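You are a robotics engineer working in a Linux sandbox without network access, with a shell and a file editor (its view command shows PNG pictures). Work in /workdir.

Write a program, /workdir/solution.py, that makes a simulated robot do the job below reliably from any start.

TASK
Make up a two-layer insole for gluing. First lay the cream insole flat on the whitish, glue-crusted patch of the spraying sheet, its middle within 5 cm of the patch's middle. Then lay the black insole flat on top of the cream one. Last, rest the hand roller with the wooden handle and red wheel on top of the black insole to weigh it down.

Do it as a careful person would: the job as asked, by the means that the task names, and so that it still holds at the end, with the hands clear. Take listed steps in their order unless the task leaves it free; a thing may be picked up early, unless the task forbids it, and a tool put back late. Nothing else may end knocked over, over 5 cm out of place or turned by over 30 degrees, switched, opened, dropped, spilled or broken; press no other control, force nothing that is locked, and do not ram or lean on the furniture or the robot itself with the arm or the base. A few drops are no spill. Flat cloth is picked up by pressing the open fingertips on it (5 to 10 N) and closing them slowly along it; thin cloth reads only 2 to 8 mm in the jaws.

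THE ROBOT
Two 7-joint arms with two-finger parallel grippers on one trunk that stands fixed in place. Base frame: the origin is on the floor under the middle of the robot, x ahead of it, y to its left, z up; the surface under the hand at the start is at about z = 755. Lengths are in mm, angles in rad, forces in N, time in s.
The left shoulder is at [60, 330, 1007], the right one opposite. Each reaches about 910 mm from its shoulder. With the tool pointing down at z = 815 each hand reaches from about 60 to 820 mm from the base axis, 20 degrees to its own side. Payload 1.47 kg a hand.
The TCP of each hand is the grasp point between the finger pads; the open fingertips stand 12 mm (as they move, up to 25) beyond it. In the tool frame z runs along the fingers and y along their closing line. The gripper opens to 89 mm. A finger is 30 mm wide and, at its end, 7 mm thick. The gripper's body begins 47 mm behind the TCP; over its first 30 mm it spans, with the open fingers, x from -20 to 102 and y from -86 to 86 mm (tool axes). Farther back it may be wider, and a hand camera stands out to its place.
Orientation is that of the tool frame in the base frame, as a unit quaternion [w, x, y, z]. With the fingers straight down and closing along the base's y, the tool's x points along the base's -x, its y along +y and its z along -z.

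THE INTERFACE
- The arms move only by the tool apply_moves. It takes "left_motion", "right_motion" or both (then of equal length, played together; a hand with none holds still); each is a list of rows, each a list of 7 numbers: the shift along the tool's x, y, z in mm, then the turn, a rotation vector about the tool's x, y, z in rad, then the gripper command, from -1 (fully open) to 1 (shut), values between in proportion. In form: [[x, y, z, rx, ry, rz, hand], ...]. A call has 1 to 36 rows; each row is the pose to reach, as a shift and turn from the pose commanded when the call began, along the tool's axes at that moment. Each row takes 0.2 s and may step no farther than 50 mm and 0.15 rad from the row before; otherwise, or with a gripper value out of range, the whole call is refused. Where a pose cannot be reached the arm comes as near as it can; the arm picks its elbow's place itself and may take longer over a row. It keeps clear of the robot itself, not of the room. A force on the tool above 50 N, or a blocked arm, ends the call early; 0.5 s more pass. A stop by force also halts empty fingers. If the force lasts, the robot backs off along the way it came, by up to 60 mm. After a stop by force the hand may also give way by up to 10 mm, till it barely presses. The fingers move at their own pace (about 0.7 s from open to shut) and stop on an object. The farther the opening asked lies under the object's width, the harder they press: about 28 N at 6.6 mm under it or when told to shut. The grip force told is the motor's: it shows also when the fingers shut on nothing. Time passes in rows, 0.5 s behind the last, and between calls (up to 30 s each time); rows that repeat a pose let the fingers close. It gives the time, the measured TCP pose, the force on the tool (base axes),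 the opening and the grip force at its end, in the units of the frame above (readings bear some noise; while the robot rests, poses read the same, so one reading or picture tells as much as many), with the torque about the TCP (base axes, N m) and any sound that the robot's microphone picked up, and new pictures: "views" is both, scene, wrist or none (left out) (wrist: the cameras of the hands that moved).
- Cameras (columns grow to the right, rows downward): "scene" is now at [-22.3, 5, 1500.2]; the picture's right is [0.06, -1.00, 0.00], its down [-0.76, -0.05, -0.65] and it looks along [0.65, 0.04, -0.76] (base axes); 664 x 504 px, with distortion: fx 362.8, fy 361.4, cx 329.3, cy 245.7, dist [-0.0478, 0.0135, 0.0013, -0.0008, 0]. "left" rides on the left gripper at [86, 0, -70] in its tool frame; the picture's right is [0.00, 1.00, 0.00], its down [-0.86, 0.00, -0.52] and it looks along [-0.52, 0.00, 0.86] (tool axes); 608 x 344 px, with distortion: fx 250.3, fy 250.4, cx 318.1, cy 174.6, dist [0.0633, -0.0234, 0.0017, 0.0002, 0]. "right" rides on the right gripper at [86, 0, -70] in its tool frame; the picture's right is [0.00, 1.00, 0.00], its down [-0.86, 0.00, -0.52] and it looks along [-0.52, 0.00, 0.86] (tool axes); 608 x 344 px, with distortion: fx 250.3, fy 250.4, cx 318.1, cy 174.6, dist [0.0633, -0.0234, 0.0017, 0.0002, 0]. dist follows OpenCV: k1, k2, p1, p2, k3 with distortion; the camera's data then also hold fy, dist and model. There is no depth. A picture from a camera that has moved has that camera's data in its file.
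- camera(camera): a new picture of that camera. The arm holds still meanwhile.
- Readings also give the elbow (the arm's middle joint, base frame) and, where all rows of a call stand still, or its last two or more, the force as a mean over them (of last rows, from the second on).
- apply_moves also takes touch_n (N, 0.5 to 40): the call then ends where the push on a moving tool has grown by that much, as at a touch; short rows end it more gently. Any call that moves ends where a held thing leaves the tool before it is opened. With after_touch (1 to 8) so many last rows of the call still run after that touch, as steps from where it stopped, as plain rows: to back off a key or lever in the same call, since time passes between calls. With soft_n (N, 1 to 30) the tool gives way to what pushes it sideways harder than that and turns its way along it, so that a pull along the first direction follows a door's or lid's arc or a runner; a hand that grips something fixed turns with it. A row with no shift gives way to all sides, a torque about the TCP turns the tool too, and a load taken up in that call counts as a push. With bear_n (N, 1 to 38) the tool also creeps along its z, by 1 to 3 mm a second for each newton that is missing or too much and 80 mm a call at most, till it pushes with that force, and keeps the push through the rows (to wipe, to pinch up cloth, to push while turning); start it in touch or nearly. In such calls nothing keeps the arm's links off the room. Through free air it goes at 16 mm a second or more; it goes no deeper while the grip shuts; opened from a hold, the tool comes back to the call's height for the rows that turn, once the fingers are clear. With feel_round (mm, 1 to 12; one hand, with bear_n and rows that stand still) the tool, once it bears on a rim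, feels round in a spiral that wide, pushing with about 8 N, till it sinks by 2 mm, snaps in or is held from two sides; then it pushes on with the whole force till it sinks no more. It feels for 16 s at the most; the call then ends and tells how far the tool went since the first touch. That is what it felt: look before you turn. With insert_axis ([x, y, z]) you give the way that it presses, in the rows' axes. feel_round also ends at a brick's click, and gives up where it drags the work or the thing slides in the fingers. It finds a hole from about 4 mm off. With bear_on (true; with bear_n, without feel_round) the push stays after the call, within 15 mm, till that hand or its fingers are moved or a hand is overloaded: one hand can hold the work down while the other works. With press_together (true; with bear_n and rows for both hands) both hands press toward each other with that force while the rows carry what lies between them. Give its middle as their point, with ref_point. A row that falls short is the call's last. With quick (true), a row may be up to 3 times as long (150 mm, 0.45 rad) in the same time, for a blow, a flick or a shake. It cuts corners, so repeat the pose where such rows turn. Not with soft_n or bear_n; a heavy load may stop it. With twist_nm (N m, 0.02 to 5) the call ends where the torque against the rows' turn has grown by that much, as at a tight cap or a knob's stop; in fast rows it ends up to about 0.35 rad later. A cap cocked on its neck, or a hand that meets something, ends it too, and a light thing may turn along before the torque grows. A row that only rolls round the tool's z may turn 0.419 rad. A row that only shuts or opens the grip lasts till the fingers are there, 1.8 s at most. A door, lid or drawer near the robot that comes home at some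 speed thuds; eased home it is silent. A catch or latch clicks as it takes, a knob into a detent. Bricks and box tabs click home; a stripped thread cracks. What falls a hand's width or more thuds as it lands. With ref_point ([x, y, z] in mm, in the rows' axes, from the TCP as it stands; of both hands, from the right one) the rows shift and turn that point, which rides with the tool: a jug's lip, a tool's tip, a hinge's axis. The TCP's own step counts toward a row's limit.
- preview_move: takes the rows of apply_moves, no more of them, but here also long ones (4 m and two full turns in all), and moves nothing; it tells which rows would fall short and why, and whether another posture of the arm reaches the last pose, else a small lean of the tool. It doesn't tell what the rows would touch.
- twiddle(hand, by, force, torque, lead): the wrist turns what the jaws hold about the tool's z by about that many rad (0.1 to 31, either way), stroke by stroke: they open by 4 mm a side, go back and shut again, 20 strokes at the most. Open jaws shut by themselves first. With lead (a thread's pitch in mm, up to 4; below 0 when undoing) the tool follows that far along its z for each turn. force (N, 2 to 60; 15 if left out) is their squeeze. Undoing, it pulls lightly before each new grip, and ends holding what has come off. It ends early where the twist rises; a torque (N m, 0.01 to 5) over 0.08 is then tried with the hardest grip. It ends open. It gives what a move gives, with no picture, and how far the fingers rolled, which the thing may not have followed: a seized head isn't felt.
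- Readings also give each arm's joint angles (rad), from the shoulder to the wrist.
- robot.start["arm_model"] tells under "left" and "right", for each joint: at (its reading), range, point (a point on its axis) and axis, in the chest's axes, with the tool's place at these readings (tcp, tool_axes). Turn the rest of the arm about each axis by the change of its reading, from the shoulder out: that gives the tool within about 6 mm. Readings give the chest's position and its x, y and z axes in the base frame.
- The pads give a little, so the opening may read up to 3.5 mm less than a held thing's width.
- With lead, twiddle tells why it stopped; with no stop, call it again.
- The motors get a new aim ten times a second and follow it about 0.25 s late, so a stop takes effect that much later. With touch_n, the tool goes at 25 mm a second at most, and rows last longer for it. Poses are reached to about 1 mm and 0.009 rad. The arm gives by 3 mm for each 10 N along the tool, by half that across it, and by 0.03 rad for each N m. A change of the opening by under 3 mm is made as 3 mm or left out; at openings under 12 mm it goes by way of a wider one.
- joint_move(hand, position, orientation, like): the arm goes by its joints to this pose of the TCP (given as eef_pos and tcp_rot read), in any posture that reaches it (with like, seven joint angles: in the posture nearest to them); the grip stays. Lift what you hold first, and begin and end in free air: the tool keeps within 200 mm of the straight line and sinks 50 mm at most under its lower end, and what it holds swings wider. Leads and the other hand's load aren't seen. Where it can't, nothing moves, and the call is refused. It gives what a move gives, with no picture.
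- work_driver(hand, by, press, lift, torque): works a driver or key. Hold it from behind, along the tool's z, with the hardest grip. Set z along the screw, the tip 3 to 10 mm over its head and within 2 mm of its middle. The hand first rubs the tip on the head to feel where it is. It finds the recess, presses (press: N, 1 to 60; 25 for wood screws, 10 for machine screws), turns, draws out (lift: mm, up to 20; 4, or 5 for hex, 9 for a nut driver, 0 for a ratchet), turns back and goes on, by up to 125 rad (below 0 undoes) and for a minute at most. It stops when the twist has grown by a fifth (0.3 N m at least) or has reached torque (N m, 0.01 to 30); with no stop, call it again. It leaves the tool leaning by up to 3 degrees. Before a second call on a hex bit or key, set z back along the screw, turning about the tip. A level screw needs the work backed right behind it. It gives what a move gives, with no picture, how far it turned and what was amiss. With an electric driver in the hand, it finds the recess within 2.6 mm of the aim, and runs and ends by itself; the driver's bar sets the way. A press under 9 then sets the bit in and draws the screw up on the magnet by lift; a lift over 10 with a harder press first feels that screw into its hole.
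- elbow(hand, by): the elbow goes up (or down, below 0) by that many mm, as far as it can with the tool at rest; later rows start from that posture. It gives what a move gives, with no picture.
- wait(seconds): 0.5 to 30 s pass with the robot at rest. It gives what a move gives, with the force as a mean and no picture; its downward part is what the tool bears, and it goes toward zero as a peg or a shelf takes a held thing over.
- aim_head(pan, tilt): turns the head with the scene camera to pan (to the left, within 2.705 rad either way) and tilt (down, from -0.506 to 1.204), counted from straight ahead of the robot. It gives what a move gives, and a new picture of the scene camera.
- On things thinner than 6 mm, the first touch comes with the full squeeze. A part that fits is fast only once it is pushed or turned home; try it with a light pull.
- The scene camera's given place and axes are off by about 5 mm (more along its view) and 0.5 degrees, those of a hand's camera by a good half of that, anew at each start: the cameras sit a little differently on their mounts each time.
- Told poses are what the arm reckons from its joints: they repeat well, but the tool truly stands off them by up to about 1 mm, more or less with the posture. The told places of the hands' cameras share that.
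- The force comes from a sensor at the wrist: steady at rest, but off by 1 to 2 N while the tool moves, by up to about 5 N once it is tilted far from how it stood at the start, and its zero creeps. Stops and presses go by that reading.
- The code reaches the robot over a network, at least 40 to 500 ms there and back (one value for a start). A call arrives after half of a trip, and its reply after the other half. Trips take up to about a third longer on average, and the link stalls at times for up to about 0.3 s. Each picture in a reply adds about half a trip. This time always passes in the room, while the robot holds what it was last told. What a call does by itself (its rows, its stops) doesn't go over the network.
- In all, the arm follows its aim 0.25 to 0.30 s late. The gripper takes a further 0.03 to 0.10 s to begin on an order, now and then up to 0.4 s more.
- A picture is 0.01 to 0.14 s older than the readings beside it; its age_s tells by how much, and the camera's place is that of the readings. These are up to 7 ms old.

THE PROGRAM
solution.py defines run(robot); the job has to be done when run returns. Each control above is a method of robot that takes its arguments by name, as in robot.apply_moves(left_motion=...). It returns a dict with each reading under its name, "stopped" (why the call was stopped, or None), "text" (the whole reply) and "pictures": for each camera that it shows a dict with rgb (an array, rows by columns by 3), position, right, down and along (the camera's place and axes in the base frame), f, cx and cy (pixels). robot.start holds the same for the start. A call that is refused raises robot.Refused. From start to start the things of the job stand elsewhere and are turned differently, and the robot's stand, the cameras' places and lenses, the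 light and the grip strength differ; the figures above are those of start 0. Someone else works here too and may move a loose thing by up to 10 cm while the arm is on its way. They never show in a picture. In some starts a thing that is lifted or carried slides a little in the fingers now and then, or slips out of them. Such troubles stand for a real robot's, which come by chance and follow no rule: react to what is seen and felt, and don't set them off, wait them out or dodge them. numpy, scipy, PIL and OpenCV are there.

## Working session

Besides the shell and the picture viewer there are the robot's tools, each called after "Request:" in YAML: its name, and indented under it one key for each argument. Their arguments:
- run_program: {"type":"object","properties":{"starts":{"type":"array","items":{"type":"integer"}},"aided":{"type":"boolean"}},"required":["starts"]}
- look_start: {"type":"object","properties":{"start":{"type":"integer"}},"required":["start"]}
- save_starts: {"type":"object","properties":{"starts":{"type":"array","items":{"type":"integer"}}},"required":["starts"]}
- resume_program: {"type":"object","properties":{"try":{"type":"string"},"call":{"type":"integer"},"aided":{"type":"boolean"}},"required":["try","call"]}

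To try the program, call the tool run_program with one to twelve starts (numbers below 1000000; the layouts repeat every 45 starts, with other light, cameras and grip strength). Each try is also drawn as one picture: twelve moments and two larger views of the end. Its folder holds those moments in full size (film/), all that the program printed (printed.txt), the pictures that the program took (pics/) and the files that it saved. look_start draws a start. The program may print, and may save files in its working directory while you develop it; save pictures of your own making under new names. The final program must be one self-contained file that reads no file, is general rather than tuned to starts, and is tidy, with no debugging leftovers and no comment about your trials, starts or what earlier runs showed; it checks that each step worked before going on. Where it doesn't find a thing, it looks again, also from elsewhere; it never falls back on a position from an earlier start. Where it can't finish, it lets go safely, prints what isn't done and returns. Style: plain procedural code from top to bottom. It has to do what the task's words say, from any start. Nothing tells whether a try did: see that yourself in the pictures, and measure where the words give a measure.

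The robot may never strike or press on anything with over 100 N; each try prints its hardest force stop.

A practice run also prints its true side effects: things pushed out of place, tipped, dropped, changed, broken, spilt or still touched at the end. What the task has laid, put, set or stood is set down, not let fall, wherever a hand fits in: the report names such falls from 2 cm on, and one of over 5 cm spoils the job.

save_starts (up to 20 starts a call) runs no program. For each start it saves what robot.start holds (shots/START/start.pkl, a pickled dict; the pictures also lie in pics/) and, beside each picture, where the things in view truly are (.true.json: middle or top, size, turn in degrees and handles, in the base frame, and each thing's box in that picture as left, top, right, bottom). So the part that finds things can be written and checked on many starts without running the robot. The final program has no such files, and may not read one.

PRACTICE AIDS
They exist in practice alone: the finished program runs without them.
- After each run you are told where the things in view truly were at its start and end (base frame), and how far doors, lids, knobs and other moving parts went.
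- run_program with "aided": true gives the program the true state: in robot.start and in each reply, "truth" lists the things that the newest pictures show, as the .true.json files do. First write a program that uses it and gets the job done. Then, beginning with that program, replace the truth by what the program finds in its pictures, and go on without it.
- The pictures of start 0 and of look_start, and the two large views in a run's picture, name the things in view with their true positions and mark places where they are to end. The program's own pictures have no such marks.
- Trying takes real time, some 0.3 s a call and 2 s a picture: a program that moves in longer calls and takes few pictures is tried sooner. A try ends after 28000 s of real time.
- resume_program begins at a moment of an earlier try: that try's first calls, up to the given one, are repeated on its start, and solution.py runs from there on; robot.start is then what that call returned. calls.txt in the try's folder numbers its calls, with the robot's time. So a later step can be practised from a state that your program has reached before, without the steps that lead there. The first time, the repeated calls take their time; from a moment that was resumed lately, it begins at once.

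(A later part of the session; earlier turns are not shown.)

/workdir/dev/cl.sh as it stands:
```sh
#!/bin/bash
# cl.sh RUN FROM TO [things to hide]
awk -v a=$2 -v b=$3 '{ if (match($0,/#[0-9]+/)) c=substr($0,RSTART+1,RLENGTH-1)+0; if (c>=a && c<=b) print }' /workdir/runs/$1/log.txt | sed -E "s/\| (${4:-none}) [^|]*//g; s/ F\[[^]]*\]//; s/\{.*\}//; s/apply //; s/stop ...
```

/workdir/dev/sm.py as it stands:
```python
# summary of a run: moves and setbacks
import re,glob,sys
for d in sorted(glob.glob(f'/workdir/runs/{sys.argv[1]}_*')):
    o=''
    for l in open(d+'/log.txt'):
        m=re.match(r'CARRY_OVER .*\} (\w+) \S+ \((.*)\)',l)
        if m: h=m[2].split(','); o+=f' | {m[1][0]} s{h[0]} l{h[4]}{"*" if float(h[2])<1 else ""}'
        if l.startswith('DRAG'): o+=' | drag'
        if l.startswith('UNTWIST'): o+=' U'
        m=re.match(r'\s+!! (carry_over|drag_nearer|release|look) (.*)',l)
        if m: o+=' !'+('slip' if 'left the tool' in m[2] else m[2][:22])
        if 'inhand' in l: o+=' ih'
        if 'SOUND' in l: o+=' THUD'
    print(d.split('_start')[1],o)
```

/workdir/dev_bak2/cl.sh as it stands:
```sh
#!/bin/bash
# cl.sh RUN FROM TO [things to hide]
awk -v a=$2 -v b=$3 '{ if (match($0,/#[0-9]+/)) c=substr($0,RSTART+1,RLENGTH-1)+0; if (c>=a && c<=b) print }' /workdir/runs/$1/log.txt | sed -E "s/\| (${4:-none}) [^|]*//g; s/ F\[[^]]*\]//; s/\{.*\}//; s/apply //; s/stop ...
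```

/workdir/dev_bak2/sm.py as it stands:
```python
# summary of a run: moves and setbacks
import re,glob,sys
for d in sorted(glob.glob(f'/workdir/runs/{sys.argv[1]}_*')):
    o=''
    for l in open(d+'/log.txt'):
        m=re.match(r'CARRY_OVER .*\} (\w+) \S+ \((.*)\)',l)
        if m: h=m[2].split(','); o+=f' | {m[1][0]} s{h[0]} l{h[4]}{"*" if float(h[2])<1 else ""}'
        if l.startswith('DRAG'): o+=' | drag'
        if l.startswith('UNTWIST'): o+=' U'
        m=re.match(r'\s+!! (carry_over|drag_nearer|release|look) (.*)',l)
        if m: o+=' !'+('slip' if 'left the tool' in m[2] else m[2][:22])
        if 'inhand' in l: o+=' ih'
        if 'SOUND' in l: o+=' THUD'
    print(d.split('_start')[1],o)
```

```bash
cd /workdir/dev; python sm.py 018; grep -nE 'OPEN_STEP|CARRY_OVER|LOOK|detect|confirm|PIC' ../runs/018_start102/log.txt | cut -c1-260 | head -120
```

```text
102  U | c s-40.0 l0.50 ih | drag | drag | b s-43.0 l0.50 ih | r s72.0 l0.20 | r s72.0 l0.20 | b s-43.0 l0.85 ih | r s72.0 l0.20 | r s72.0 l0.20 | drag | r s72.0 l0.20
105  U | c s-40.0 l0.50 ih | b s-43.0 l0.00* !slip | b s-43.0 l0.50 !slip | b s-43.0 l0.62 ih | r s61.0 l0.00 !slip | r s61.0 l0.00
106  U | c s-40.0 l0.50 ih | drag !it is not where it was | b s-43.0 l0.62 ih | r s72.0 l0.20 U
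110  U | c s-40.0 l0.50 !the fingers hold nothi | c s-40.0 l0.74 ih | b s-43.0 l0.50 !slip | b s-43.0 l0.50 !slip | b s-43.0 l0.50 !the fingers hold nothi | b s-43.0 l0.74 !the fingers hold nothi | b s-43.0 l0.35 !slip | b s-43.0 l0.85 !the fingers hold nothi | b s-43.0 l0.50 !slip | b s-43.0 l0.50 ih | r s12.0 l0.50* | r s72.0 l0.20 !slip | r s72.0 l0.20
112  U | c s-40.0 l0.50 !slip | c s-40.0 l0.50 !slip | c s-40.0 l0.50 ih | b s-43.0 l0.62 ih | r s50.0 l-0.20 | r s72.0 l0.20 !slip | r s72.0 l0.20
114  U | c s-40.0 l0.50 ih | drag | b s-43.0 l0.50 ih | r s61.0 l0.00 !it is not where it was | r s10.0 l-0.20 | r s72.0 l0.20
116  U | c s-40.0 l0.85 ih | drag | drag | b s-43.0 l0.85 !slip | b s-43.0 l0.85 ih | r s72.0 l0.20 U U
117  U | c s-40.0 l0.50 !slip | c s-40.0 l0.50 ih | b s-43.0 l0.50 ih | r s50.0 l-0.20 | r s72.0 l0.20
91  U | c s-40.0 l0.50 ih | b s-43.0 l0.20 ih | b s-43.0 l0.74 ih | r s23.0 l0.00* | r s72.0 l0.20
93  U | c s-40.0 l0.74 ih | b s-43.0 l0.00* ih | b s-43.0 l0.62 ih | r s12.0 l0.20* !slip | r s12.0 l0.20* | r s72.0 l0.20 !slip U | r s72.0 l0.20 !slip | r s72.0 l0.20 !slip | r s72.0 l0.20 !slip | r s72.0 l0.20 | r s72.0 l0.20 | b s-43.0 l0.62 ih | r s72.0 l0.20
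98  U | c s-40.0 l0.85 ih | b s-43.0 l0.85* !slip | b s-43.0 l0.62* ih | b s-43.0 l0.74 ih | r s72.0 l0.20 U
99  U | b s-43.0 l0.74 ih | c s-40.0 l0.85 !slip | c s-40.0 l0.85 ih | b s-43.0 l0.85 !slip | b s-43.0 l0.85 !slip | b s-43.0 l0.85 ih | r s72.0 l0.20 !slip | r s72.0 l0.20
5:LOOK  (852.9,84.7) 400
7:    #5 PIC  | cream [696.0, 276.0, 755.0] -3.12 t1 [752.0, 758.0] | black [857.0, 567.0, 758.0] -1.29 t0 [757.0, 760.0] | roller [429.0, 255.0, 763.0] 2.22 t0 [750.0, 777.0]
8:   detect roller -> None  
9:   detect black -> (859.9,561.2,4.97) err (2.9,-5.8,-1.1) 
10:   detect cream -> None  
11:LOOK  (728.7,536.9) 400
13:    #7 PIC  | cream [696.0, 276.0, 755.0] -3.12 t1 [752.0, 758.0] | black [857.0, 567.0, 758.0] -1.29 t0 [757.0, 760.0] | roller [429.0, 255.0, 763.0] 2.22 t0 [750.0, 777.0]
14:   detect roller -> None  
15:   confirm black -> (857.4,565.8,4.98) err (0.4,-1.2,-0.4) q0.99 s1.00
16:   detect cream -> (695.9,280.6,3.16) err (-0.1,4.6,0.0) 
17:LOOK  (411.0,138.2) 400
19:    #9 PIC  | cream [696.0, 276.0, 755.0] -3.12 t1 [752.0, 758.0] | black [857.0, 567.0, 758.0] -1.29 t0 [757.0, 760.0] | roller [429.0, 255.0, 763.0] 2.22 t0 [750.0, 777.0]
20:   detect roller -> (430.9,252.3,2.19) err (1.9,-2.7,-1.6) 
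21:   confirm cream -> (693.2,272.8,3.16) err (-2.8,-3.2,-0.2) q0.99 s0.68
22:LOOK  (693.2,272.8,3.16) 400
24:    #11 PIC  | cream [696.0, 276.0, 755.0] -3.12 t1 [752.0, 758.0] | black [857.0, 567.0, 758.0] -1.29 t0 [757.0, 760.0] | roller [429.0, 255.0, 763.0] 2.22 t0 [750.0, 777.0]
25:LOOK  (852.9,84.7) 400
27:    #13 PIC  | cream [696.0, 276.0, 755.0] -3.12 t1 [752.0, 758.0] | black [857.0, 567.0, 758.0] -1.29 t0 [757.0, 760.0] | roller [429.0, 255.0, 763.0] 2.22 t0 [750.0, 777.0]
29:LOOK  (864.7,54.0) 440
31:    #15 PIC  | cream [696.0, 276.0, 755.0] -3.12 t1 [752.0, 758.0] | black [857.0, 567.0, 758.0] -1.29 t0 [757.0, 760.0] | roller [429.0, 255.0, 763.0] 2.22 t0 [750.0, 777.0]
34:OPEN_STEP {roller:(430.9,252.3,2.19) black:(857.4,565.8,4.98) cream:(693.2,272.8,3.16)} {goal:(778.5,98.6,2.83) cream:(684.5,246.6) black:(656.6,532.5) roller:(459.8,201.2)}
35:CARRY_OVER  {roller:(430.9,252.3,2.19) black:(857.4,565.8,4.98) cream:(693.2,272.8,3.16)} cream (778.5,98.6,2.83) (-40.0,3.00,2.98,62.0,0.50)
38:    #18 PIC  | cream [696.0, 276.0, 755.0] -3.12 t1 [752.0, 758.0] | black [857.0, 567.0, 758.0] -1.29 t0 [757.0, 760.0] | roller [429.0, 255.0, 763.0] 2.22 t0 [750.0, 777.0]
39:   confirm cream -> (696.3,273.5,3.15) err (0.3,-2.5,-0.3) q0.97 s0.68
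41:    #20 PIC  | cream [696.0, 276.0, 755.0] -3.12 t1 [752.0, 758.0] | black [857.0, 567.0, 758.0] -1.29 t0 [757.0, 760.0] | roller [429.0, 255.0, 763.0] 2.22 t0 [750.0, 777.0]
42:   confirm cream -> (696.5,273.3,3.15) err (0.5,-2.7,-0.3) q0.97 s0.57
54:    #27 PIC  | cream [696.0, 276.0, 755.0] -3.12 t1 [752.0, 758.0] | black [857.0, 567.0, 758.0] -1.29 t0 [757.0, 760.0] | roller [429.0, 255.0, 763.0] 2.22 t0 [750.0, 777.0]
55:   confirm cream -> (696.6,272.9,3.15) err (0.6,-3.1,-0.3) q0.93 s0.50
65:    #34 PIC  | cream [778.0, 100.0, 757.0] 2.83 t0 [755.0, 758.0] | black [857.0, 567.0, 758.0] -1.29 t0 [757.0, 760.0] | roller [429.0, 255.0, 763.0] 2.22 t0 [750.0, 777.0]
70:LOOK  (778.5,98.6,2.83) 300
72:    #38 PIC  | cream [778.0, 99.0, 756.0] 2.83 t0 [755.0, 758.0] | black [857.0, 567.0, 758.0] -1.29 t0 [757.0, 760.0] | roller [429.0, 255.0, 763.0] 2.22 t0 [750.0, 777.0]
73:   confirm cream -> (778.7,97.0,2.82) err (0.7,-2.0,-0.6) q0.95 s1.00
74:OPEN_STEP {roller:(430.9,252.3,2.19) black:(857.4,565.8,4.98) cream:(778.7,97.0,2.82)} {goal:(778.5,98.6,2.83) cream:(684.5,246.6) black:(656.6,532.5) roller:(459.8,201.2)}
78:    #41 PIC  | cream [778.0, 99.0, 756.0] 2.83 t0 [755.0, 758.0] | black [857.0, 567.0, 758.0] -1.29 t0 [757.0, 760.0] | roller [429.0, 255.0, 763.0] 2.22 t0 [750.0, 777.0]
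79:   confirm black -> (859.7,566.1,4.99) err (2.7,-0.9,-0.1) q0.99 s0.56
84:LOOK  (777.7,545.1,823.4,0.28,0.80,0.00) 300
86:    #46 PIC  | cream [778.0, 99.0, 756.0] 2.83 t0 [755.0, 758.0] | black [799.0, 550.0, 758.0] -1.24 t0 [757.0, 760.0] | roller [429.0, 255.0, 763.0] 2.22 t0 [750.0, 777.0]
87:   detect black -> (799.6,548.8,5.03) err (0.6,-1.2,-0.6) 
88:OPEN_STEP {roller:(430.9,252.3,2.19) black:(799.6,548.8,5.03) cream:(778.7,97.0,2.82)} {goal:(778.5,98.6,2.83) cream:(684.5,246.6) black:(656.6,532.5) roller:(459.8,201.2)}
92:    #49 PIC  | cream [778.0, 99.0, 756.0] 2.83 t0 [755.0, 758.0] | black [799.0, 550.0, 758.0] -1.24 t0 [757.0, 760.0] | roller [429.0, 255.0, 763.0] 2.22 t0 [750.0, 777.0]
93:   confirm black -> (801.6,548.8,5.04) err (2.6,-1.2,-0.4) q0.99 s0.57
98:LOOK  (719.0,529.7,823.0,0.29,0.79,0.00) 300
100:    #54 PIC  | cream [778.0, 99.0, 756.0] 2.83 t0 [755.0, 758.0] | black [735.0, 531.0, 758.0] -1.24 t0 [757.0, 760.0] | roller [429.0, 255.0, 763.0] 2.22 t0 [750.0, 777.0]
101:   detect black -> (736.0,530.0,5.03) err (1.0,-1.0,-0.5) 
102:OPEN_STEP {roller:(430.9,252.3,2.19) black:(736.0,530.0,5.03) cream:(778.7,97.0,2.82)} {goal:(778.5,98.6,2.83) cream:(684.5,246.6) black:(656.6,532.5) roller:(459.8,201.2)}
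103:CARRY_OVER  {roller:(430.9,252.3,2.19) black:(736.0,530.0,5.03) cream:(778.7,97.0,2.82)} black (778.7,97.0,2.82) (-43.0,3.30,2.98,67.0,0.50)
106:    #57 PIC  | cream [778.0, 99.0, 756.0] 2.83 t0 [755.0, 758.0] | black [735.0, 531.0, 758.0] -1.24 t0 [757.0, 760.0] | roller [429.0, 255.0, 763.0] 2.22 t0 [750.0, 777.0]
107:   confirm black -> (737.2,530.9,5.04) err (2.2,-0.1,-0.4) q0.99 s0.63
109:    #59 PIC  | cream [778.0, 99.0, 756.0] 2.83 t0 [755.0, 758.0] | black [735.0, 531.0, 758.0] -1.24 t0 [757.0, 760.0] | roller [429.0, 255.0, 763.0] 2.22 t0 [750.0, 777.0]
110:   confirm black -> (737.5,530.6,5.04) err (2.5,-0.4,-0.5) q0.99 s0.54
122:    #66 PIC  | cream [778.0, 99.0, 756.0] 2.83 t0 [755.0, 758.0] | black [735.0, 531.0, 758.0] -1.24 t0 [757.0, 760.0] | roller [429.0, 255.0, 763.0] 2.22 t0 [750.0, 777.0]
123:   confirm black -> (737.2,531.3,5.03) err (2.2,0.3,-0.7) q0.99 s0.48
134:    #74 PIC  | cream [778.0, 99.0, 756.0] 2.83 t0 [755.0, 758.0] | black [779.0, 97.0, 760.0] 2.81 t0 [758.0, 761.0] | roller [429.0, 255.0, 763.0] 2.22 t0 [750.0, 777.0]
139:LOOK  (778.7,97.0,2.82) 300
141:    #78 PIC  | cream [778.0, 99.0, 756.0] 2.83 t0 [755.0, 758.0] | black [779.0, 97.0, 759.0] 2.81 t0 [758.0, 761.0] | roller [429.0, 255.0, 763.0] 2.22 t0 [750.0, 777.0]
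142:   confirm black -> (780.1,94.7,2.81) err (1.1,-2.3,-0.2) q0.98 s1.00
143:   confirm cream -> None  q0.53 s0.23
144:   detect cream -> None  
145:OPEN_STEP {roller:(430.9,252.3,2.19) black:(780.1,94.7,2.81) cream:(778.7,97.0,2.82)} {goal:(778.5,98.6,2.83) cream:(684.5,246.6) black:(656.6,532.5) roller:(459.8,201.2)}
146:CARRY_OVER  {roller:(430.9,252.3,2.19) black:(780.1,94.7,2.81) cream:(778.7,97.0,2.82)} roller (787.9,86.7,2.75) (72.0,0.00,3.14,61.0,0.20)
149:    #81 PIC  | cream [778.0, 99.0, 756.0] 2.83 t0 [755.0, 758.0] | black [779.0, 97.0, 759.0] 2.81 t0 [758.0, 761.0] | roller [429.0, 255.0, 763.0] 2.22 t0 [750.0, 777.0]
150:   confirm roller -> (427.0,256.8,2.21) err (-2.0,1.8,-0.6) q0.83 s0.88
152:    #83 PIC  | cream [778.0, 99.0, 756.0] 2.83 t0 [755.0, 758.0] | black [779.0, 97.0, 759.0] 2.81 t0 [758.0, 761.0] | roller [429.0, 255.0, 763.0] 2.22 t0 [750.0, 777.0]
153:   confirm roller -> (427.2,256.1,2.21) err (-1.8,1.1,-0.3) q0.77 s0.82
159:    #87 PIC  | cream [778.0, 99.0, 756.0] 2.83 t0 [755.0, 758.0] | black [779.0, 97.0, 759.0] 2.81 t0 [758.0, 761.0] | roller [429.0, 255.0, 763.0] 2.22 t0 [750.0, 777.0]
160:   confirm roller -> (429.8,251.7,2.19) err (0.8,-3.3,-1.8) q0.65 s0.75
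178:LOOK  (787.9,86.7,2.75) 300
180:    #101 PIC  | cream [781.0, 98.0, 756.0] 2.83 t0 [755.0, 758.0] | black [836.0, 74.0, 759.0] 2.83 t0 [758.0, 761.0] | roller [789.0, 89.0, 774.0] 2.79 t0 [761.0, 788.0]
181:   confirm roller -> (789.7,88.0,2.78) err (0.7,-1.0,-0.6) q0.88 s1.00
182:   confirm black -> None  q0.57 s1.00
183:   detect black -> (835.9,71.7,2.81) err (-0.1,-2.3,-0.9) 
184:   confirm cream -> (783.6,96.9,2.84) err (2.6,-1.1,0.6) q0.94 s0.33
185:OPEN_STEP {roller:(789.7,88.0,2.78) black:(835.9,71.7,2.81) cream:(783.6,96.9,2.84)} {goal:(778.5,98.6,2.83) cream:(684.5,246.6) black:(656.6,532.5) roller:(459.8,201.2)}
186:CARRY_OVER  {roller:(789.7,88.0,2.78) black:(835.9,71.7,2.81) cream:(783.6,96.9,2.84)} roller (459.8,201.2,2.83) (72.0,0.00,3.14,61.0,0.20)
189:    #104 PIC  | cream [781.0, 98.0, 756.0] 2.83 t0 [755.0, 758.0] | black [836.0, 74.0, 759.0] 2.83 t0 [758.0, 761.0] | roller [789.0, 89.0, 774.0] 2.79 t0 [761.0, 788.0]
190:   confirm roller -> (782.1,89.6,2.78) err (-6.9,0.6,-0.6) q0.79 s0.90
192:    #106 PIC  | cream [781.0, 98.0, 756.0] 2.83 t0 [755.0, 758.0] | black [836.0, 74.0, 759.0] 2.83 t0 [758.0, 761.0] | roller [789.0, 89.0, 774.0] 2.79 t0 [761.0, 788.0]
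193:   confirm roller -> (781.7,89.3,2.81) err (-7.3,0.3,1.2) q0.62 s0.82
199:    #110 PIC  | cream [781.0, 98.0, 756.0] 2.83 t0 [755.0, 758.0] | black [836.0, 74.0, 759.0] 2.83 t0 [758.0, 761.0] | roller [789.0, 89.0, 774.0] 2.79 t0 [761.0, 788.0]
200:   confirm roller -> (781.9,89.5,2.80) err (-7.1,0.5,0.4) q0.60 s0.79
213:LOOK  (459.8,201.2,2.83) 300
215:    #120 PIC  | cream [781.0, 99.0, 756.0] 2.83 t0 [755.0, 758.0] | black [836.0, 75.0, 759.0] 2.83 t0 [758.0, 761.0] | roller [467.0, 202.0, 767.0] 2.86 t2 [750.0, 784.0]
216:   confirm roller -> (468.2,200.8,2.86) err (1.2,-1.2,0.1) q0.85 s1.00
217:OPEN_STEP {roller:(468.2,200.8,2.86) black:(835.9,71.7,2.81) cream:(783.6,96.9,2.84)} {goal:(778.5,98.6,2.83) cream:(684.5,246.6) black:(656.6,532.5) roller:(459.8,201.2)}
218:CARRY_OVER  {roller:(468.2,200.8,2.86) black:(835.9,71.7,2.81) cream:(783.6,96.9,2.84)} black (783.6,96.9,2.84) (-43.0,3.30,2.98,67.0,0.85)
221:    #123 PIC  | cream [781.0, 99.0, 756.0] 2.83 t0 [755.0, 758.0] | black [836.0, 75.0, 759.0] 2.83 t0 [758.0, 761.0] | roller [467.0, 202.0, 767.0] 2.86 t2 [750.0, 784.0]
222:   confirm black -> (837.0,71.4,2.81) err (1.0,-3.6,-0.8) q0.98 s0.52
224:    #125 PIC  | cream [781.0, 99.0, 756.0] 2.83 t0 [755.0, 758.0] | black [836.0, 75.0, 759.0] 2.83 t0 [758.0, 761.0] | roller [467.0, 202.0, 767.0] 2.86 t2 [750.0, 784.0]
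225:   confirm black -> (836.2,71.5,2.82) err (0.2,-3.5,-0.6) q0.98 s0.47
237:    #132 PIC  | cream [781.0, 99.0, 756.0] 2.83 t0 [755.0, 758.0] | black [836.0, 75.0, 759.0] 2.83 t0 [758.0, 761.0] | roller [467.0, 202.0, 767.0] 2.86 t2 [750.0, 784.0]
238:   confirm black -> (835.9,71.4,2.82) err (-0.1,-3.6,-0.6) q0.96 s0.46
248:    #139 PIC  | cream [780.0, 99.0, 756.0] 2.83 t0 [755.0, 758.0] | black [782.0, 100.0, 760.0] 2.83 t1 [758.0, 762.0] | roller [467.0, 202.0, 767.0] 2.86 t2 [750.0, 784.0]
253:LOOK  (783.6,96.9,2.84) 300
255:    #143 PIC  | cream [780.0, 99.0, 756.0] 2.83 t0 [755.0, 758.0] | black [783.0, 99.0, 759.0] 2.83 t0 [758.0, 761.0] | roller [467.0, 202.0, 767.0] 2.86 t2 [750.0, 784.0]
256:   confirm black -> (783.3,96.9,2.81) err (0.3,-2.1,-1.0) q0.98 s1.00
257:   confirm cream -> None  q0.53 s0.21
258:   detect cream -> None  
259:OPEN_STEP {roller:(468.2,200.8,2.86) black:(783.3,96.9,2.81) cream:(783.6,96.9,2.84)} {goal:(778.5,98.6,2.83) cream:(684.5,246.6) black:(656.6,532.5) roller:(459.8,201.2)}
260:CARRY_OVER  {roller:(468.2,200.8,2.86) black:(783.3,96.9,2.81) cream:(783.6,96.9,2.84)} roller (791.1,88.9,2.75) (72.0,0.00,3.14,61.0,0.20)
263:    #146 PIC  | cream [780.0, 99.0, 756.0] 2.83 t0 [755.0, 758.0] | black [783.0, 99.0, 759.0] 2.83 t0 [758.0, 761.0] | roller [467.0, 202.0, 767.0] 2.86 t2 [750.0, 784.0]
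264:   confirm roller -> (464.1,200.7,2.86) err (-2.9,-1.3,0.0) q0.89 s0.88
266:    #148 PIC  | cream [780.0, 99.0, 756.0] 2.83 t0 [755.0, 758.0] | black [783.0, 99.0, 759.0] 2.83 t0 [758.0, 761.0] | roller [467.0, 202.0, 767.0] 2.86 t2 [750.0, 784.0]
267:   confirm roller -> (464.2,200.2,2.86) err (-2.8,-1.8,0.0) q0.83 s0.82
273:    #152 PIC  | cream [780.0, 99.0, 756.0] 2.83 t0 [755.0, 758.0] | black [783.0, 99.0, 759.0] 2.83 t0 [758.0, 761.0] | roller [467.0, 202.0, 767.0] 2.86 t2 [750.0, 784.0]
274:   confirm roller -> (464.7,200.2,2.89) err (-2.3,-1.8,1.3) q0.60 s0.76
292:LOOK  (791.1,88.9,2.75) 300
294:    #166 PIC  | cream [786.0, 96.0, 756.0] 2.81 t0 [755.0, 758.0] | black [861.0, 67.0, 759.0] 2.81 t0 [758.0, 761.0] | roller [793.0, 91.0, 774.0] 2.79 t2 [758.0, 790.0]
295:   confirm roller -> (793.7,89.4,2.78) err (0.7,-1.6,-0.7) q0.84 s1.00
296:   confirm black -> None  q0.46 s1.00
297:   detect black -> (860.8,64.6,2.80) err (-0.2,-2.4,-0.4) 
298:   confirm cream -> (786.5,91.6,2.78) err (0.5,-4.4,-1.7) q0.93 s0.41
299:OPEN_STEP {roller:(793.7,89.4,2.78) black:(860.8,64.6,2.80) cream:(786.5,91.6,2.78)} {goal:(778.5,98.6,2.83) cream:(684.5,246.6) black:(656.6,532.5) roller:(459.8,201.2)}
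300:CARRY_OVER  {roller:(793.7,89.4,2.78) black:(860.8,64.6,2.80) cream:(786.5,91.6,2.78)} roller (459.8,201.2,2.83) (72.0,0.00,3.14,61.0,0.20)
303:    #169 PIC  | cream [786.0, 96.0, 756.0] 2.81 t0 [755.0, 758.0] | black [861.0, 67.0, 759.0] 2.81 t0 [758.0, 761.0] | roller [793.0, 91.0, 774.0] 2.79 t2 [758.0, 790.0]
304:   confirm roller -> (787.0,90.9,2.79) err (-6.0,-0.1,-0.3) q0.83 s0.88
306:    #171 PIC  | cream [786.0, 96.0, 756.0] 2.81 t0 [755.0, 758.0] | black [861.0, 67.0, 759.0] 2.81 t0 [758.0, 761.0] | roller [793.0, 91.0, 774.0] 2.79 t2 [758.0, 790.0]
307:   confirm roller -> (787.0,90.6,2.78) err (-6.0,-0.4,-0.8) q0.73 s0.82
313:    #175 PIC  | cream [786.0, 96.0, 756.0] 2.81 t0 [755.0, 758.0] | black [861.0, 67.0, 759.0] 2.81 t0 [758.0, 761.0] | roller [793.0, 91.0, 774.0] 2.79 t2 [758.0, 790.0]
314:   confirm roller -> (787.0,90.4,2.75) err (-6.0,-0.6,-2.2) q0.70 s0.78
327:LOOK  (459.8,201.2,2.83) 300
```

```bash
cd /workdir/dev; ./cl.sh 018_start102 84 101 'none' 230; echo; ./cl.sh 018_start102 150 216 'none' 230
```

```text
    #84 n2 t196 [391.3, 305.0, 787.0] gap 81.9 0.1N j[-0.52, -0.13, 0.61, 2.80, 0.66, 0.37, -1.44]  
    #85 n15 t199 [391.4, 304.0, 768.0] gap 81.9 0.4N j[-0.51, -0.03, 0.62, 2.81, 0.66, 0.27, -1.45] STOP12 force
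   touch_down  -> 750.30  
   feel_ground  -> 750.20  
    #86 n2 t200 [391.2, 305.0, 769.0] gap 81.9 0.1N j[-0.51, -0.04, 0.62, 2.81, 0.63, 0.27, -1.43]  
    #87 PIC  | cream [778.0, 99.0, 756.0] 2.83 t0 [755.0, 758.0] | black [779.0, 97.0, 759.0] 2.81 t0 [758.0, 761.0] | roller [429.0, 255.0, 763.0] 2.22 t0 [750.0, 777.0]
   confirm roller -> (429.8,251.7,2.19) err (0.8,-3.3,-1.8) q0.65 s0.75
    #88 n12 t205 [390.1, 304.6, 774.6] gap 58.5 19.7N j[-0.51, -0.07, 0.61, 2.81, 0.65, 0.31, -1.45]  
   carry_height  -> 777.00  
    #89 n3 t206 [394.0, 302.3, 801.6] gap 58.5 20.2N j[-0.51, -0.18, 0.59, 2.79, 0.63, 0.45, -1.44]  
    #90 n13 t210 [427.6, 229.7, 801.0] gap 58.5 19.8N j[-0.60, -0.07, 0.91, 2.72, 0.28, 0.27, -0.34]  
    #91 n19 t213 [427.0, 230.1, 774.9] gap 58.5 19.6N j[-0.61, 0.07, 0.83, 2.73, -0.13, 0.15, -0.04] STOP15 force
   touch_down  -> 750.97  
    #92 n3 t215 [426.3, 230.0, 801.0] gap 58.5 20.1N j[-0.62, -0.08, 0.93, 2.73, 0.31, 0.26, -0.37]  
    #93 n9 t218 [516.3, 194.8, 802.2] gap 58.5 19.9N j[-0.43, 0.24, 0.64, 2.47, -0.43, 0.19, 0.19]  
    #94 n9 t220 [620.4, 154.7, 803.2] gap 58.5 19.5N j[-0.23, 0.51, 0.50, 2.08, -0.60, 0.27, 0.33]  
    #95 n9 t223 [726.4, 111.4, 802.3] gap 58.5 19.9N j[-0.06, 0.81, 0.45, 1.57, -0.58, 0.46, 0.27]  
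SET_DOWN  roller (787.9,86.7,2.75) (72.0,0.00,3.14,61.0,0.20)
    #96 n4 t225 [731.3, 110.7, 801.9] gap 58.5 20.0N j[-0.01, 0.92, 0.48, 1.29, -0.48, 0.82, 0.16]  
    #97 n19 t228 [732.1, 110.2, 785.7] gap 58.5 20.2N j[-0.00, 0.95, 0.47, 1.28, -0.49, 0.81, 0.16] STOP11 force
   touch_down  -> 761.74  
RELEASE  (721.4,114.3,761.7,5.89,0.20,0.00) 77
    #98 n10 t231 [730.5, 110.5, 781.3] gap 77.2 0.0N j[-0.00, 0.95, 0.46, 1.30, -0.50, 0.78, 0.18]  
    #99 n4 t233 [732.0, 109.8, 844.6] gap 77.2 0.1N j[-0.00, 0.87, 0.49, 1.26, -0.45, 0.91, 0.14]  
LOOK  (787.9,86.7,2.75) 300
    #100 n10 t236 [725.7, 108.8, 950.9] gap 88.9 0.0N j[-0.11, 0.53, 0.51, 1.64, -0.45, 0.52, 0.27]  
    #101 PIC  | cream [781.0, 98.0, 756.0] 2.83 t0 [755.0, 758.0] | black [836.0, 74.0, 759.0] 2.83 t0 [758.0, 761.0] | roller [789.0, 89.0, 774.0] 2.79 t0 [761.0, 788.0]
   confirm roller -> (789.7,88.0,2.78) err (0.7,-1.0,-0.6) q0.88 s1.00
   confirm black -> None  q0.57 s1.00
   detect black -> (835.9,71.7,2.81) err (-0.1,-2.3,-0.9) 
   confirm cream -> (783.6,96.9,2.84) err (2.6,-1.1,0.6) q0.94 s0.33
OPEN_STEP 
CARRY_OVER   roller (459.8,201.2,2.83) (72.0,0.00,3.14,61.0,0.20)

    #150 n14 t332 [406.1, 217.1, 768.1] gap 81.9 0.5N j[-0.10, 0.04, 0.38, 2.79, -0.15, 0.11, 0.15] STOP11 force
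   touch_down  -> 750.54  
   feel_ground  -> 750.48  
    #151 n2 t333 [405.7, 217.0, 768.9] gap 81.5 0.1N j[-0.09, 0.03, 0.38, 2.8, -0.16, 0.10, 0.17]  
    #152 PIC  | cream [780.0, 99.0, 756.0] 2.83 t0 [755.0, 758.0] | black [783.0, 99.0, 759.0] 2.83 t0 [758.0, 761.0] | roller [467.0, 202.0, 767.0] 2.86 t2 [750.0, 784.0]
   confirm roller -> (464.7,200.2,2.89) err (-2.3,-1.8,1.3) q0.60 s0.76
    #153 n12 t338 [405.7, 216.7, 775.1] gap 58.5 19.8N j[-0.10, 0.00, 0.41, 2.8, -0.05, 0.14, 0.08]  
   carry_height  -> 777.00  
    #154 n3 t340 [404.2, 215.7, 801.7] gap 58.5 19.8N j[-0.05, -0.11, 0.41, 2.79, 0.11, 0.25, -0.00]  
    #155 n5 t341 [427.8, 232.1, 801.2] gap 58.5 20.4N j[-0.06, -0.05, 0.33, 2.73, 0.16, 0.25, -0.26]  
    #156 n19 t345 [427.2, 231.5, 775.4] gap 58.5 19.9N j[-0.06, 0.04, 0.32, 2.74, 0.08, 0.14, -0.20] STOP15 force
   touch_down  -> 751.33  
    #157 n3 t347 [427.5, 230.5, 800.9] gap 58.5 19.9N j[-0.05, -0.05, 0.33, 2.73, 0.12, 0.26, -0.23]  
    #158 n9 t349 [517.5, 197.3, 802.5] gap 58.5 20.1N j[-0.01, 0.19, 0.27, 2.48, -0.06, 0.16, -0.08]  
    #159 n9 t352 [621.9, 155.2, 802.1] gap 58.5 19.3N j[0.09, 0.46, 0.18, 2.10, -0.14, 0.22, -0.00]  
    #160 n9 t355 [730.3, 114.6, 802.9] gap 58.5 20.2N j[0.16, 0.76, 0.16, 1.59, -0.15, 0.4, -0.00]  
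SET_DOWN  roller (791.1,88.9,2.75) (72.0,0.00,3.14,61.0,0.20)
    #161 n4 t356 [734.1, 112.2, 801.5] gap 58.5 19.7N j[0.20, 0.87, 0.15, 1.3, -0.14, 0.77, -0.00]  
    #162 n19 t359 [734.6, 112.6, 783.7] gap 58.5 19.8N j[0.20, 0.91, 0.15, 1.28, -0.14, 0.76, -0.01] STOP11 force
   touch_down  -> 759.79  
RELEASE  (724.6,116.4,759.8,5.89,0.20,0.00) 77
    #163 n10 t362 [734.1, 112.5, 779.6] gap 77.2 0.0N j[0.20, 0.91, 0.15, 1.29, -0.14, 0.75, -0.01]  
    #164 n4 t364 [735.7, 111.9, 845.1] gap 77.2 0.0N j[0.20, 0.82, 0.15, 1.25, -0.13, 0.87, -0.01]  
LOOK  (791.1,88.9,2.75) 300
    #165 n10 t367 [726.0, 110.3, 949.7] gap 88.9 0.1N j[0.18, 0.47, 0.14, 1.67, -0.13, 0.45, 0.08]  
    #166 PIC  | cream [786.0, 96.0, 756.0] 2.81 t0 [755.0, 758.0] | black [861.0, 67.0, 759.0] 2.81 t0 [758.0, 761.0] | roller [793.0, 91.0, 774.0] 2.79 t2 [758.0, 790.0]
   confirm roller -> (793.7,89.4,2.78) err (0.7,-1.6,-0.7) q0.84 s1.00
   confirm black -> None  q0.46 s1.00
   detect black -> (860.8,64.6,2.80) err (-0.2,-2.4,-0.4) 
   confirm cream -> (786.5,91.6,2.78) err (0.5,-4.4,-1.7) q0.93 s0.41
OPEN_STEP 
CARRY_OVER   roller (459.8,201.2,2.83) (72.0,0.00,3.14,61.0,0.20)
    #167 n8 t370 [738.4, 110.8, 890.0] gap 88.9 0.1N j[0.21, 0.78, 0.15, 1.18, -0.11, 0.98, 0.01]  
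    #168 n4 t372 [736.8, 110.2, 842.6] gap 81.9 0.1N j[0.21, 0.82, 0.14, 1.25, -0.13, 0.86, 0.01]  
    #169 PIC  | cream [786.0, 96.0, 756.0] 2.81 t0 [755.0, 758.0] | black [861.0, 67.0, 759.0] 2.81 t0 [758.0, 761.0] | roller [793.0, 91.0, 774.0] 2.79 t2 [758.0, 790.0]
   confirm roller -> (787.0,90.9,2.79) err (-6.0,-0.1,-0.3) q0.83 s0.88
    #170 n3 t374 [730.8, 112.2, 803.4] gap 81.9 0.1N j[0.21, 0.86, 0.14, 1.31, -0.13, 0.77, 0.02]  
    #171 PIC  | cream [786.0, 96.0, 756.0] 2.81 t0 [755.0, 758.0] | black [861.0, 67.0, 759.0] 2.81 t0 [758.0, 761.0] | roller [793.0, 91.0, 774.0] 2.79 t2 [758.0, 790.0]
   confirm roller -> (787.0,90.6,2.78) err (-6.0,-0.4,-0.8) q0.73 s0.82
    #172 n2 t376 [730.4, 111.6, 786.5] gap 81.9 0.0N j[0.21, 0.88, 0.13, 1.32, -0.14, 0.74, 0.02]  
    #173 n14 t378 [730.9, 112.5, 776.4] gap 81.9 0.2N j[0.21, 0.90, 0.13, 1.32, -0.14, 0.72, 0.02] STOP8 force
   touch_down  -> 758.70  
   feel_ground  -> 758.48  
    #174 n2 t379 [730.7, 112.2, 776.5] gap 81.9 0.1N j[0.21, 0.90, 0.14, 1.31, -0.13, 0.73, 0.01]  
    #175 PIC  | cream [786.0, 96.0, 756.0] 2.81 t0 [755.0, 758.0] | black [861.0, 67.0, 759.0] 2.81 t0 [758.0, 761.0] | roller [793.0, 91.0, 774.0] 2.79 t2 [758.0, 790.0]
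   confirm roller -> (787.0,90.4,2.75) err (-6.0,-0.6,-2.2) q0.70 s0.78
    #176 n12 t384 [729.5, 112.5, 783.6] gap 58.5 19.9N j[0.21, 0.88, 0.14, 1.32, -0.13, 0.74, 0.01]  
   carry_height  -> 777.00  
    #177 n3 t385 [729.3, 113.5, 801.4] gap 58.5 20.3N j[0.20, 0.85, 0.14, 1.33, -0.13, 0.75, 0.0]  
    #178 n23 t390 [429.2, 235.9, 801.3] gap 58.5 20.1N j[0.05, -0.04, 0.20, 2.73, 0.08, 0.25, -0.13]  
    #179 n4 t392 [401.2, 220.0, 800.8] gap 58.5 20.0N j[0.09, -0.11, 0.24, 2.81, 0.09, 0.23, -0.07]  
SET_DOWN  roller (459.8,201.2,2.83) (72.0,0.00,3.14,61.0,0.20)
    #180 n2 t394 [401.6, 220.0, 800.6] gap 58.5 20.0N j[0.08, -0.11, 0.24, 2.81, 0.08, 0.23, -0.05]  
    #181 n18 t397 [400.9, 219.7, 775.2] gap 58.5 19.8N j[0.07, -0.00, 0.24, 2.81, 0.02, 0.14, -0.02] STOP15 force
   touch_down  -> 751.30  
RELEASE  (391.2,223.3,751.3,5.97,0.20,0.00) 77
    #182 n10 t400 [402.2, 220.6, 770.7] gap 77.2 0.0N j[0.06, 0.01, 0.24, 2.81, -0.02, 0.11, 0.01]  
    #183 n4 t402 [400.8, 219.5, 844.2] gap 77.2 0.1N j[0.11, -0.27, 0.22, 2.78, 0.13, 0.43, -0.09]  
LOOK  (459.8,201.2,2.83) 300
    #184 n9 t405 [414.8, 216.2, 955.7] gap 88.9 0.0N j[0.16, -0.62, 0.16, 2.79, 0.19, 0.53, -0.14]  
    #185 PIC  | cream [786.0, 96.0, 756.0] 2.83 t0 [755.0, 758.0] | black [861.0, 67.0, 759.0] 2.81 t0 [758.0, 761.0] | roller [465.0, 202.0, 767.0] 2.86 t2 [750.0, 783.0]
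   confirm roller -> (467.0,200.3,2.86) err (2.0,-1.7,0.1) q0.85 s1.00
OPEN_STEP 
DRAG_NEARER   black
    #186 n26 t411 [865.9, 62.8, 852.2] gap 25.0 0.2N j[0.25, 1.13, 0.10, 0.99, -0.22, 0.21, 0.13]  
    #187 n4 t413 [866.0, 63.6, 799.0] gap 25.0 0.1N j[0.26, 1.25, 0.08, 0.93, -0.22, 0.16, 0.14]  
    #188 PIC  | cream [786.0, 96.0, 756.0] 2.83 t0 [755.0, 758.0] | black [861.0, 67.0, 759.0] 2.81 t0 [758.0, 761.0] | roller [465.0, 202.0, 767.0] 2.86 t2 [750.0, 783.0]
   confirm black -> (861.2,63.2,2.82) err (0.2,-3.8,0.7) q0.98 s0.39
    #189 n15 t416 [867.2, 62.5, 789.9] gap 25.0 0.1N j[0.26, 1.28, 0.08, 0.90, -0.22, 0.16, 0.14] STOP7 force
   touch_down  -> 761.79  
    #190 n21 t421 [771.8, 93.7, 789.7] gap 25.0 0.2N j[0.31, 0.90, -0.04, 1.62, -0.23, -0.19, 0.22]  
    #191 n4 t422 [771.3, 93.9, 851.6] gap 25.0 0.1N j[0.29, 0.76, -0.00, 1.67, -0.23, -0.09, 0.21]  
LOOK  (778.2,91.7,823.4,-0.32,0.79,0.00) 300
    #192 n10 t425 [715.5, 112.9, 951.4] gap 88.5 0.0N j[0.16, 0.44, 0.18, 1.71, -0.15, 0.46, 0.10]  
    #193 PIC  | cream [695.0, 126.0, 756.0] 2.81 t0 [755.0, 758.0] | black [770.0, 98.0, 759.0] 2.81 t0 [758.0, 761.0] | roller [465.0, 202.0, 767.0] 2.86 t2 [750.0, 783.0]
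   detect black -> (770.4,95.1,2.80) err (0.4,-2.9,-0.5) 
   confirm cream -> None  q0.60 s0.23
   detect cream -> None  
OPEN_STEP 
CARRY_OVER   roller (778.2,87.1,2.74) (72.0,0.00,3.14,61.0,0.20)
    #194 n19 t432 [409.5, 216.2, 889.5] gap 88.5 0.1N j[0.14, -0.37, 0.18, 2.71, 0.11, 0.59, -0.05]  
    #195 n4 t433 [408.3, 217.1, 842.0] gap 81.5 0.1N j[0.12, -0.23, 0.20, 2.75, 0.09, 0.42, -0.02]  
    #196 PIC  | cream [695.0, 126.0, 756.0] 2.81 t0 [755.0, 758.0] | black [770.0, 98.0, 759.0] 2.81 t0 [758.0, 761.0] | roller [465.0, 202.0, 767.0] 2.86 t2 [750.0, 783.0]
   confirm roller -> (462.8,200.3,2.86) err (-2.2,-1.7,-0.0) q0.90 s0.88
    #197 n3 t435 [405.3, 216.7, 802.7] gap 81.5 0.0N j[0.09, -0.10, 0.23, 2.79, 0.03, 0.26, 0.02]  
    #198 PIC  | cream [695.0, 126.0, 756.0] 2.81 t0 [755.0, 758.0] | black [770.0, 98.0, 759.0] 2.81 t0 [758.0, 761.0] | roller [465.0, 202.0, 767.0] 2.86 t2 [750.0, 783.0]
   confirm roller -> (463.0,200.0,2.86) err (-2.0,-2.0,-0.1) q0.82 s0.82
    #199 n2 t437 [405.6, 216.6, 787.4] gap 81.5 0.1N j[0.08, -0.04, 0.23, 2.80, 0.00, 0.17, 0.04]  
    #200 n15 t440 [404.3, 216.6, 768.2] gap 81.5 0.0N j[0.07, 0.03, 0.22, 2.8, -0.09, 0.11, 0.11] STOP11 force
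   touch_down  -> 750.62  
   feel_ground  -> 750.50  
    #201 n2 t441 [405.7, 216.7, 769.1] gap 81.5 0.1N j[0.07, 0.03, 0.22, 2.79, -0.08, 0.11, 0.10]  
    #202 PIC  | cream [695.0, 126.0, 756.0] 2.81 t0 [755.0, 758.0] | black [770.0, 98.0, 759.0] 2.81 t0 [758.0, 761.0] | roller [465.0, 202.0, 767.0] 2.86 t2 [750.0, 783.0]
   confirm roller -> (463.6,199.6,2.86) err (-1.4,-2.4,-0.2) q0.66 s0.78
    #203 n12 t446 [403.5, 217.2, 775.7] gap 58.5 19.1N j[0.08, -0.00, 0.23, 2.81, -0.04, 0.12, 0.07]  
   carry_height  -> 777.00  
    #204 n3 t447 [404.2, 216.8, 801.1] gap 58.5 19.3N j[0.10, -0.10, 0.22, 2.80, 0.06, 0.24, -0.01]  
    #205 n4 t449 [426.8, 229.1, 801.0] gap 58.5 20.2N j[0.10, -0.05, 0.16, 2.73, 0.12, 0.25, -0.22]  
    #206 n18 t453 [427.6, 228.2, 775.9] gap 58.5 19.6N j[0.10, 0.04, 0.16, 2.74, 0.11, 0.14, -0.23] STOP15 force
   touch_down  -> 751.81  
    #207 n3 t454 [425.9, 228.9, 801.0] gap 58.5 19.4N j[0.10, -0.05, 0.17, 2.73, 0.13, 0.26, -0.24]  
    #208 n9 t457 [512.1, 193.6, 801.9] gap 58.5 19.9N j[0.12, 0.18, 0.15, 2.50, 0.03, 0.15, -0.15]  
    #209 n9 t460 [614.3, 154.5, 802.0] gap 58.5 20.2N j[0.18, 0.43, 0.11, 2.13, -0.01, 0.20, -0.10]  
    #210 n9 t462 [717.3, 112.4, 803.0] gap 58.5 19.6N j[0.24, 0.71, 0.08, 1.65, -0.03, 0.36, -0.07]  
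SET_DOWN  roller (778.2,87.1,2.74) (72.0,0.00,3.14,61.0,0.20)
    #211 n4 t464 [721.1, 111.0, 800.9] gap 58.5 19.7N j[0.26, 0.82, 0.06, 1.37, -0.04, 0.74, -0.05]  
    #212 n18 t467 [721.8, 110.8, 786.2] gap 58.5 19.2N j[0.26, 0.85, 0.06, 1.37, -0.04, 0.71, -0.06] STOP10 force
   touch_down  -> 762.18  
RELEASE  (711.8,115.1,762.2,5.88,0.20,0.00) 77
    #213 n10 t470 [721.8, 110.6, 782.4] gap 76.8 0.0N j[0.26, 0.86, 0.06, 1.36, -0.04, 0.72, -0.06]  
    #214 n4 t472 [722.4, 110.7, 844.4] gap 76.8 0.0N j[0.26, 0.77, 0.07, 1.34, -0.04, 0.83, -0.06]  
LOOK  (778.2,87.1,2.74) 300
    #215 n10 t474 [714.4, 109.5, 950.6] gap 88.9 0.2N j[0.27, 0.43, 0.05, 1.72, -0.04, 0.44, 0.02]  
    #216 PIC  | cream [695.0, 126.0, 756.0] 2.81 t0 [755.0, 758.0] | black [770.0, 98.0, 759.0] 2.81 t0 [758.0, 761.0] | roller [780.0, 88.0, 774.0] 2.76 t0 [761.0, 788.0]
   confirm roller -> (779.8,86.4,2.76) err (-0.2,-1.6,0.2) q0.88 s1.00
   confirm black -> (770.3,95.0,2.80) err (0.3,-3.0,-0.4) q0.98 s1.00
   confirm cream -> None  q0.65 s0.23
   detect cream -> None  
OPEN_STEP 
```

```bash
cd /workdir/runs/018_start102; ls; cat printed.txt | head; ls film | head -20; ls pics | tail -20
```

```text
calls.txt
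film
film.png
log.txt
pics
printed.txt
solution.py
Done: the cream insole lies on the patch, the black one on it, the roller on top.
00_0s.png
01_27s.png
02_56s.png
03_73s.png
04_109s.png
05_138s.png
06_180s.png
07_218s.png
08_273s.png
09_323s.png
10_405s.png
11_475s.png
202_left.json
202_left.png
204_left.json
204_left.png
208_left.json
208_left.png
220_left.json
220_left.png
223_left.json
223_left.png
228_left.json
228_left.png
232_left.json
232_left.png
234_left.json
234_left.png
238_left.json
238_left.png
253_left.json
253_left.png
```

View /workdir/runs/018_start102/film.png

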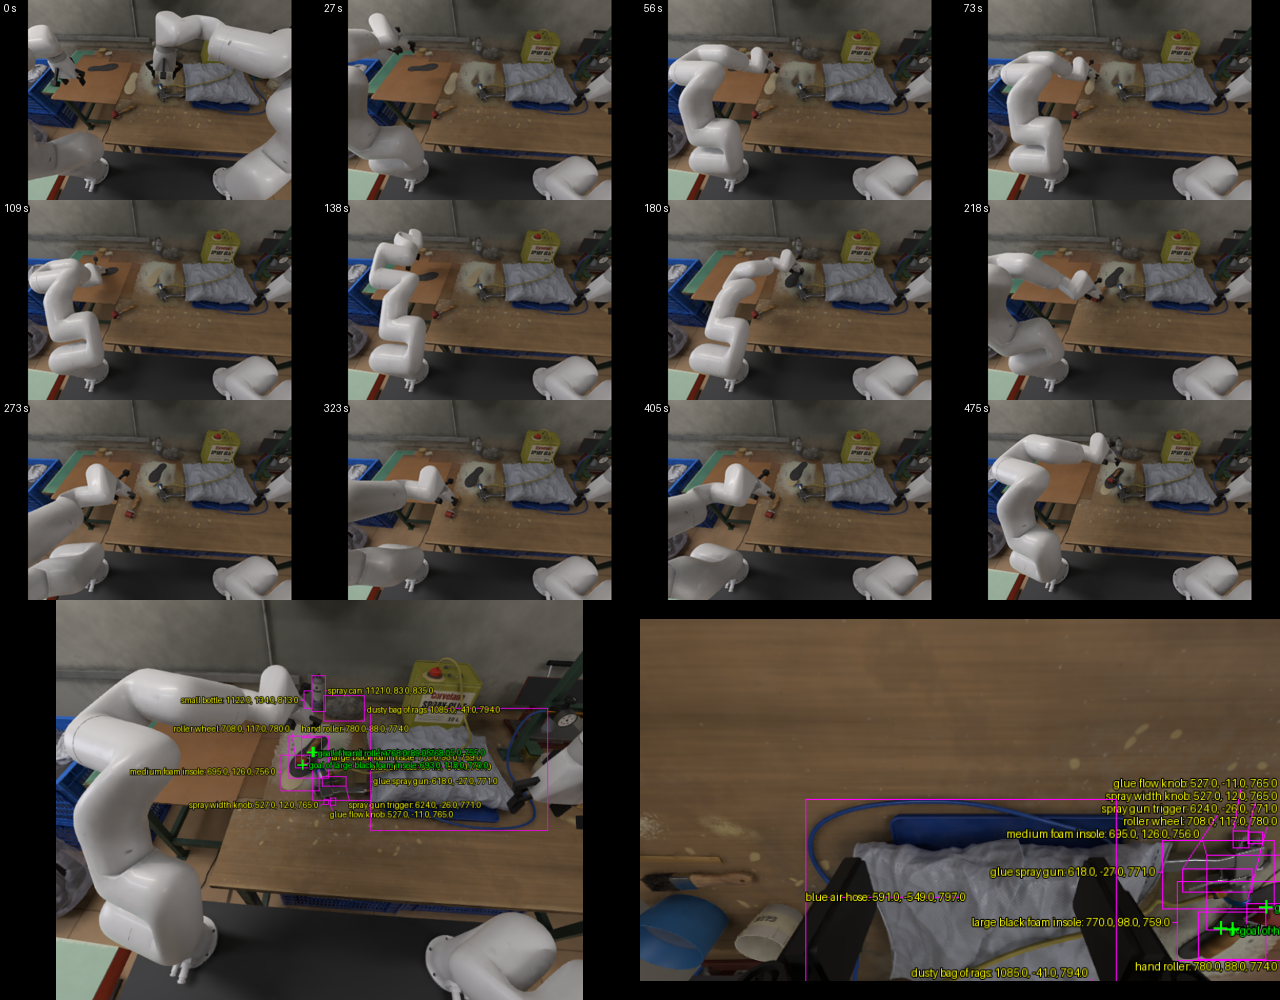

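```bash
cd /workdir/dev; ls ../runs | sed 's/_start.*//' | uniq -c | tr '\n' ' '; echo; for r in 008 009 010 011 012 013 014 015 016 017 018; do python sm.py $r 2>/dev/null; done | tr '|' '\n' | grep '^ r ' | sed -E 's/ U//g; s/ l-?[0-9.]+\*?//; s/ +$//' | sort | uniq -c; cat stats.py
```

```text
      1 003       2 004       1 005      12 006       2 007       4 008       3 009       1 010       4 011      10 012      10 013      10 014       1 015      10 016       8 017      12 018 
      2  r s10.0
      4  r s12.0
      2  r s12.0 !slip
      3  r s19.0
      1  r s19.0 !slip
      1  r s23.0
      1  r s23.0 !it is not where it was
      1  r s31.0
      1  r s31.0 !slip
      2  r s31.0 !something is in the wa
      1  r s31.0 !something is in the wa THUD
      1  r s31.0 !the fingers hold nothi
      4  r s50.0
      6  r s61.0
      1  r s61.0 !it is not where it was
      1  r s61.0 !slip
     54  r s72.0
      2  r s72.0 !it is not where it was
     24  r s72.0 !slip
      1  r s72.0 !the fingers hold nothi
      2  r s72.0 !the hand fell short of !the hand fell short of
     10  r s73.0
      1  r s73.0 !the fingers hold nothi
import re,glob,sys,numpy as np
rows=[]
for f in sorted(sum([glob.glob(f'/workdir/runs/{a}*/log.txt') for a in sys.argv[1:]],[])):
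    r=f.split('/')[-2]; z=0; c=0; T=''
    for l in open(f):
        m=re.search(r'#\d+ (?:apply|joint) n\d+ t\d+ \[.*?, .*?, (.*?)\]',l)
        if m: z=float(m[1])
        m=re.match(r'\s+#(\d+) PIC(.*)',l)
        if m: c=int(m[1]); T=m[2]
        m=re.match(r'\s+(confirm|detect) (\w+) -> (\S+) (?:err \((.*?)\))? ?(?:q(\S+) s(\S+))?',l)
        if m: rows.append((r,c,m[1],m[2],m[3]!='None',None if not m[4] else np.array(eval(m[4])),float(m[5] or 'nan'),float(m[6] or 'nan'),z,m[2] in T))
for n in ('cream','black','roller'):
    for lo,hi in ((0,795),(795,825),(825,900),(900,2000)):
        R=[x for x in rows if x[3]==n and x[2]=='confirm' and lo<x[8]<=hi]
        ok=[x for x in R if x[4] and x[5] is not None]
        if ok: print(n,hi,len(R),'ok',len(ok),'q min/5%%/med %.2f %.2f %.2f'%tuple(np.percentile([x[6] for x in ok],(0,5,50))),'err max %.1f ang %.1f'%(max(np.hypot(*x[5][:2]) for x in ok),max(abs(x[5][2]) for x in ok)),'FAILS',[(x[0][9:],x[1],x[6],x[7]) for x in R if not x[4] and x[7]>0.4][:12])
    D=[x for x in rows if x[3]==n and x[2]=='detect' and x[4]]
    print(n,'detect',len(D),'bad',[(x[0],x[1],x[5]) for x in D if x[5] is None or np.hypot(*x[5][:2])>10 or abs(x[5][2])>4])
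```

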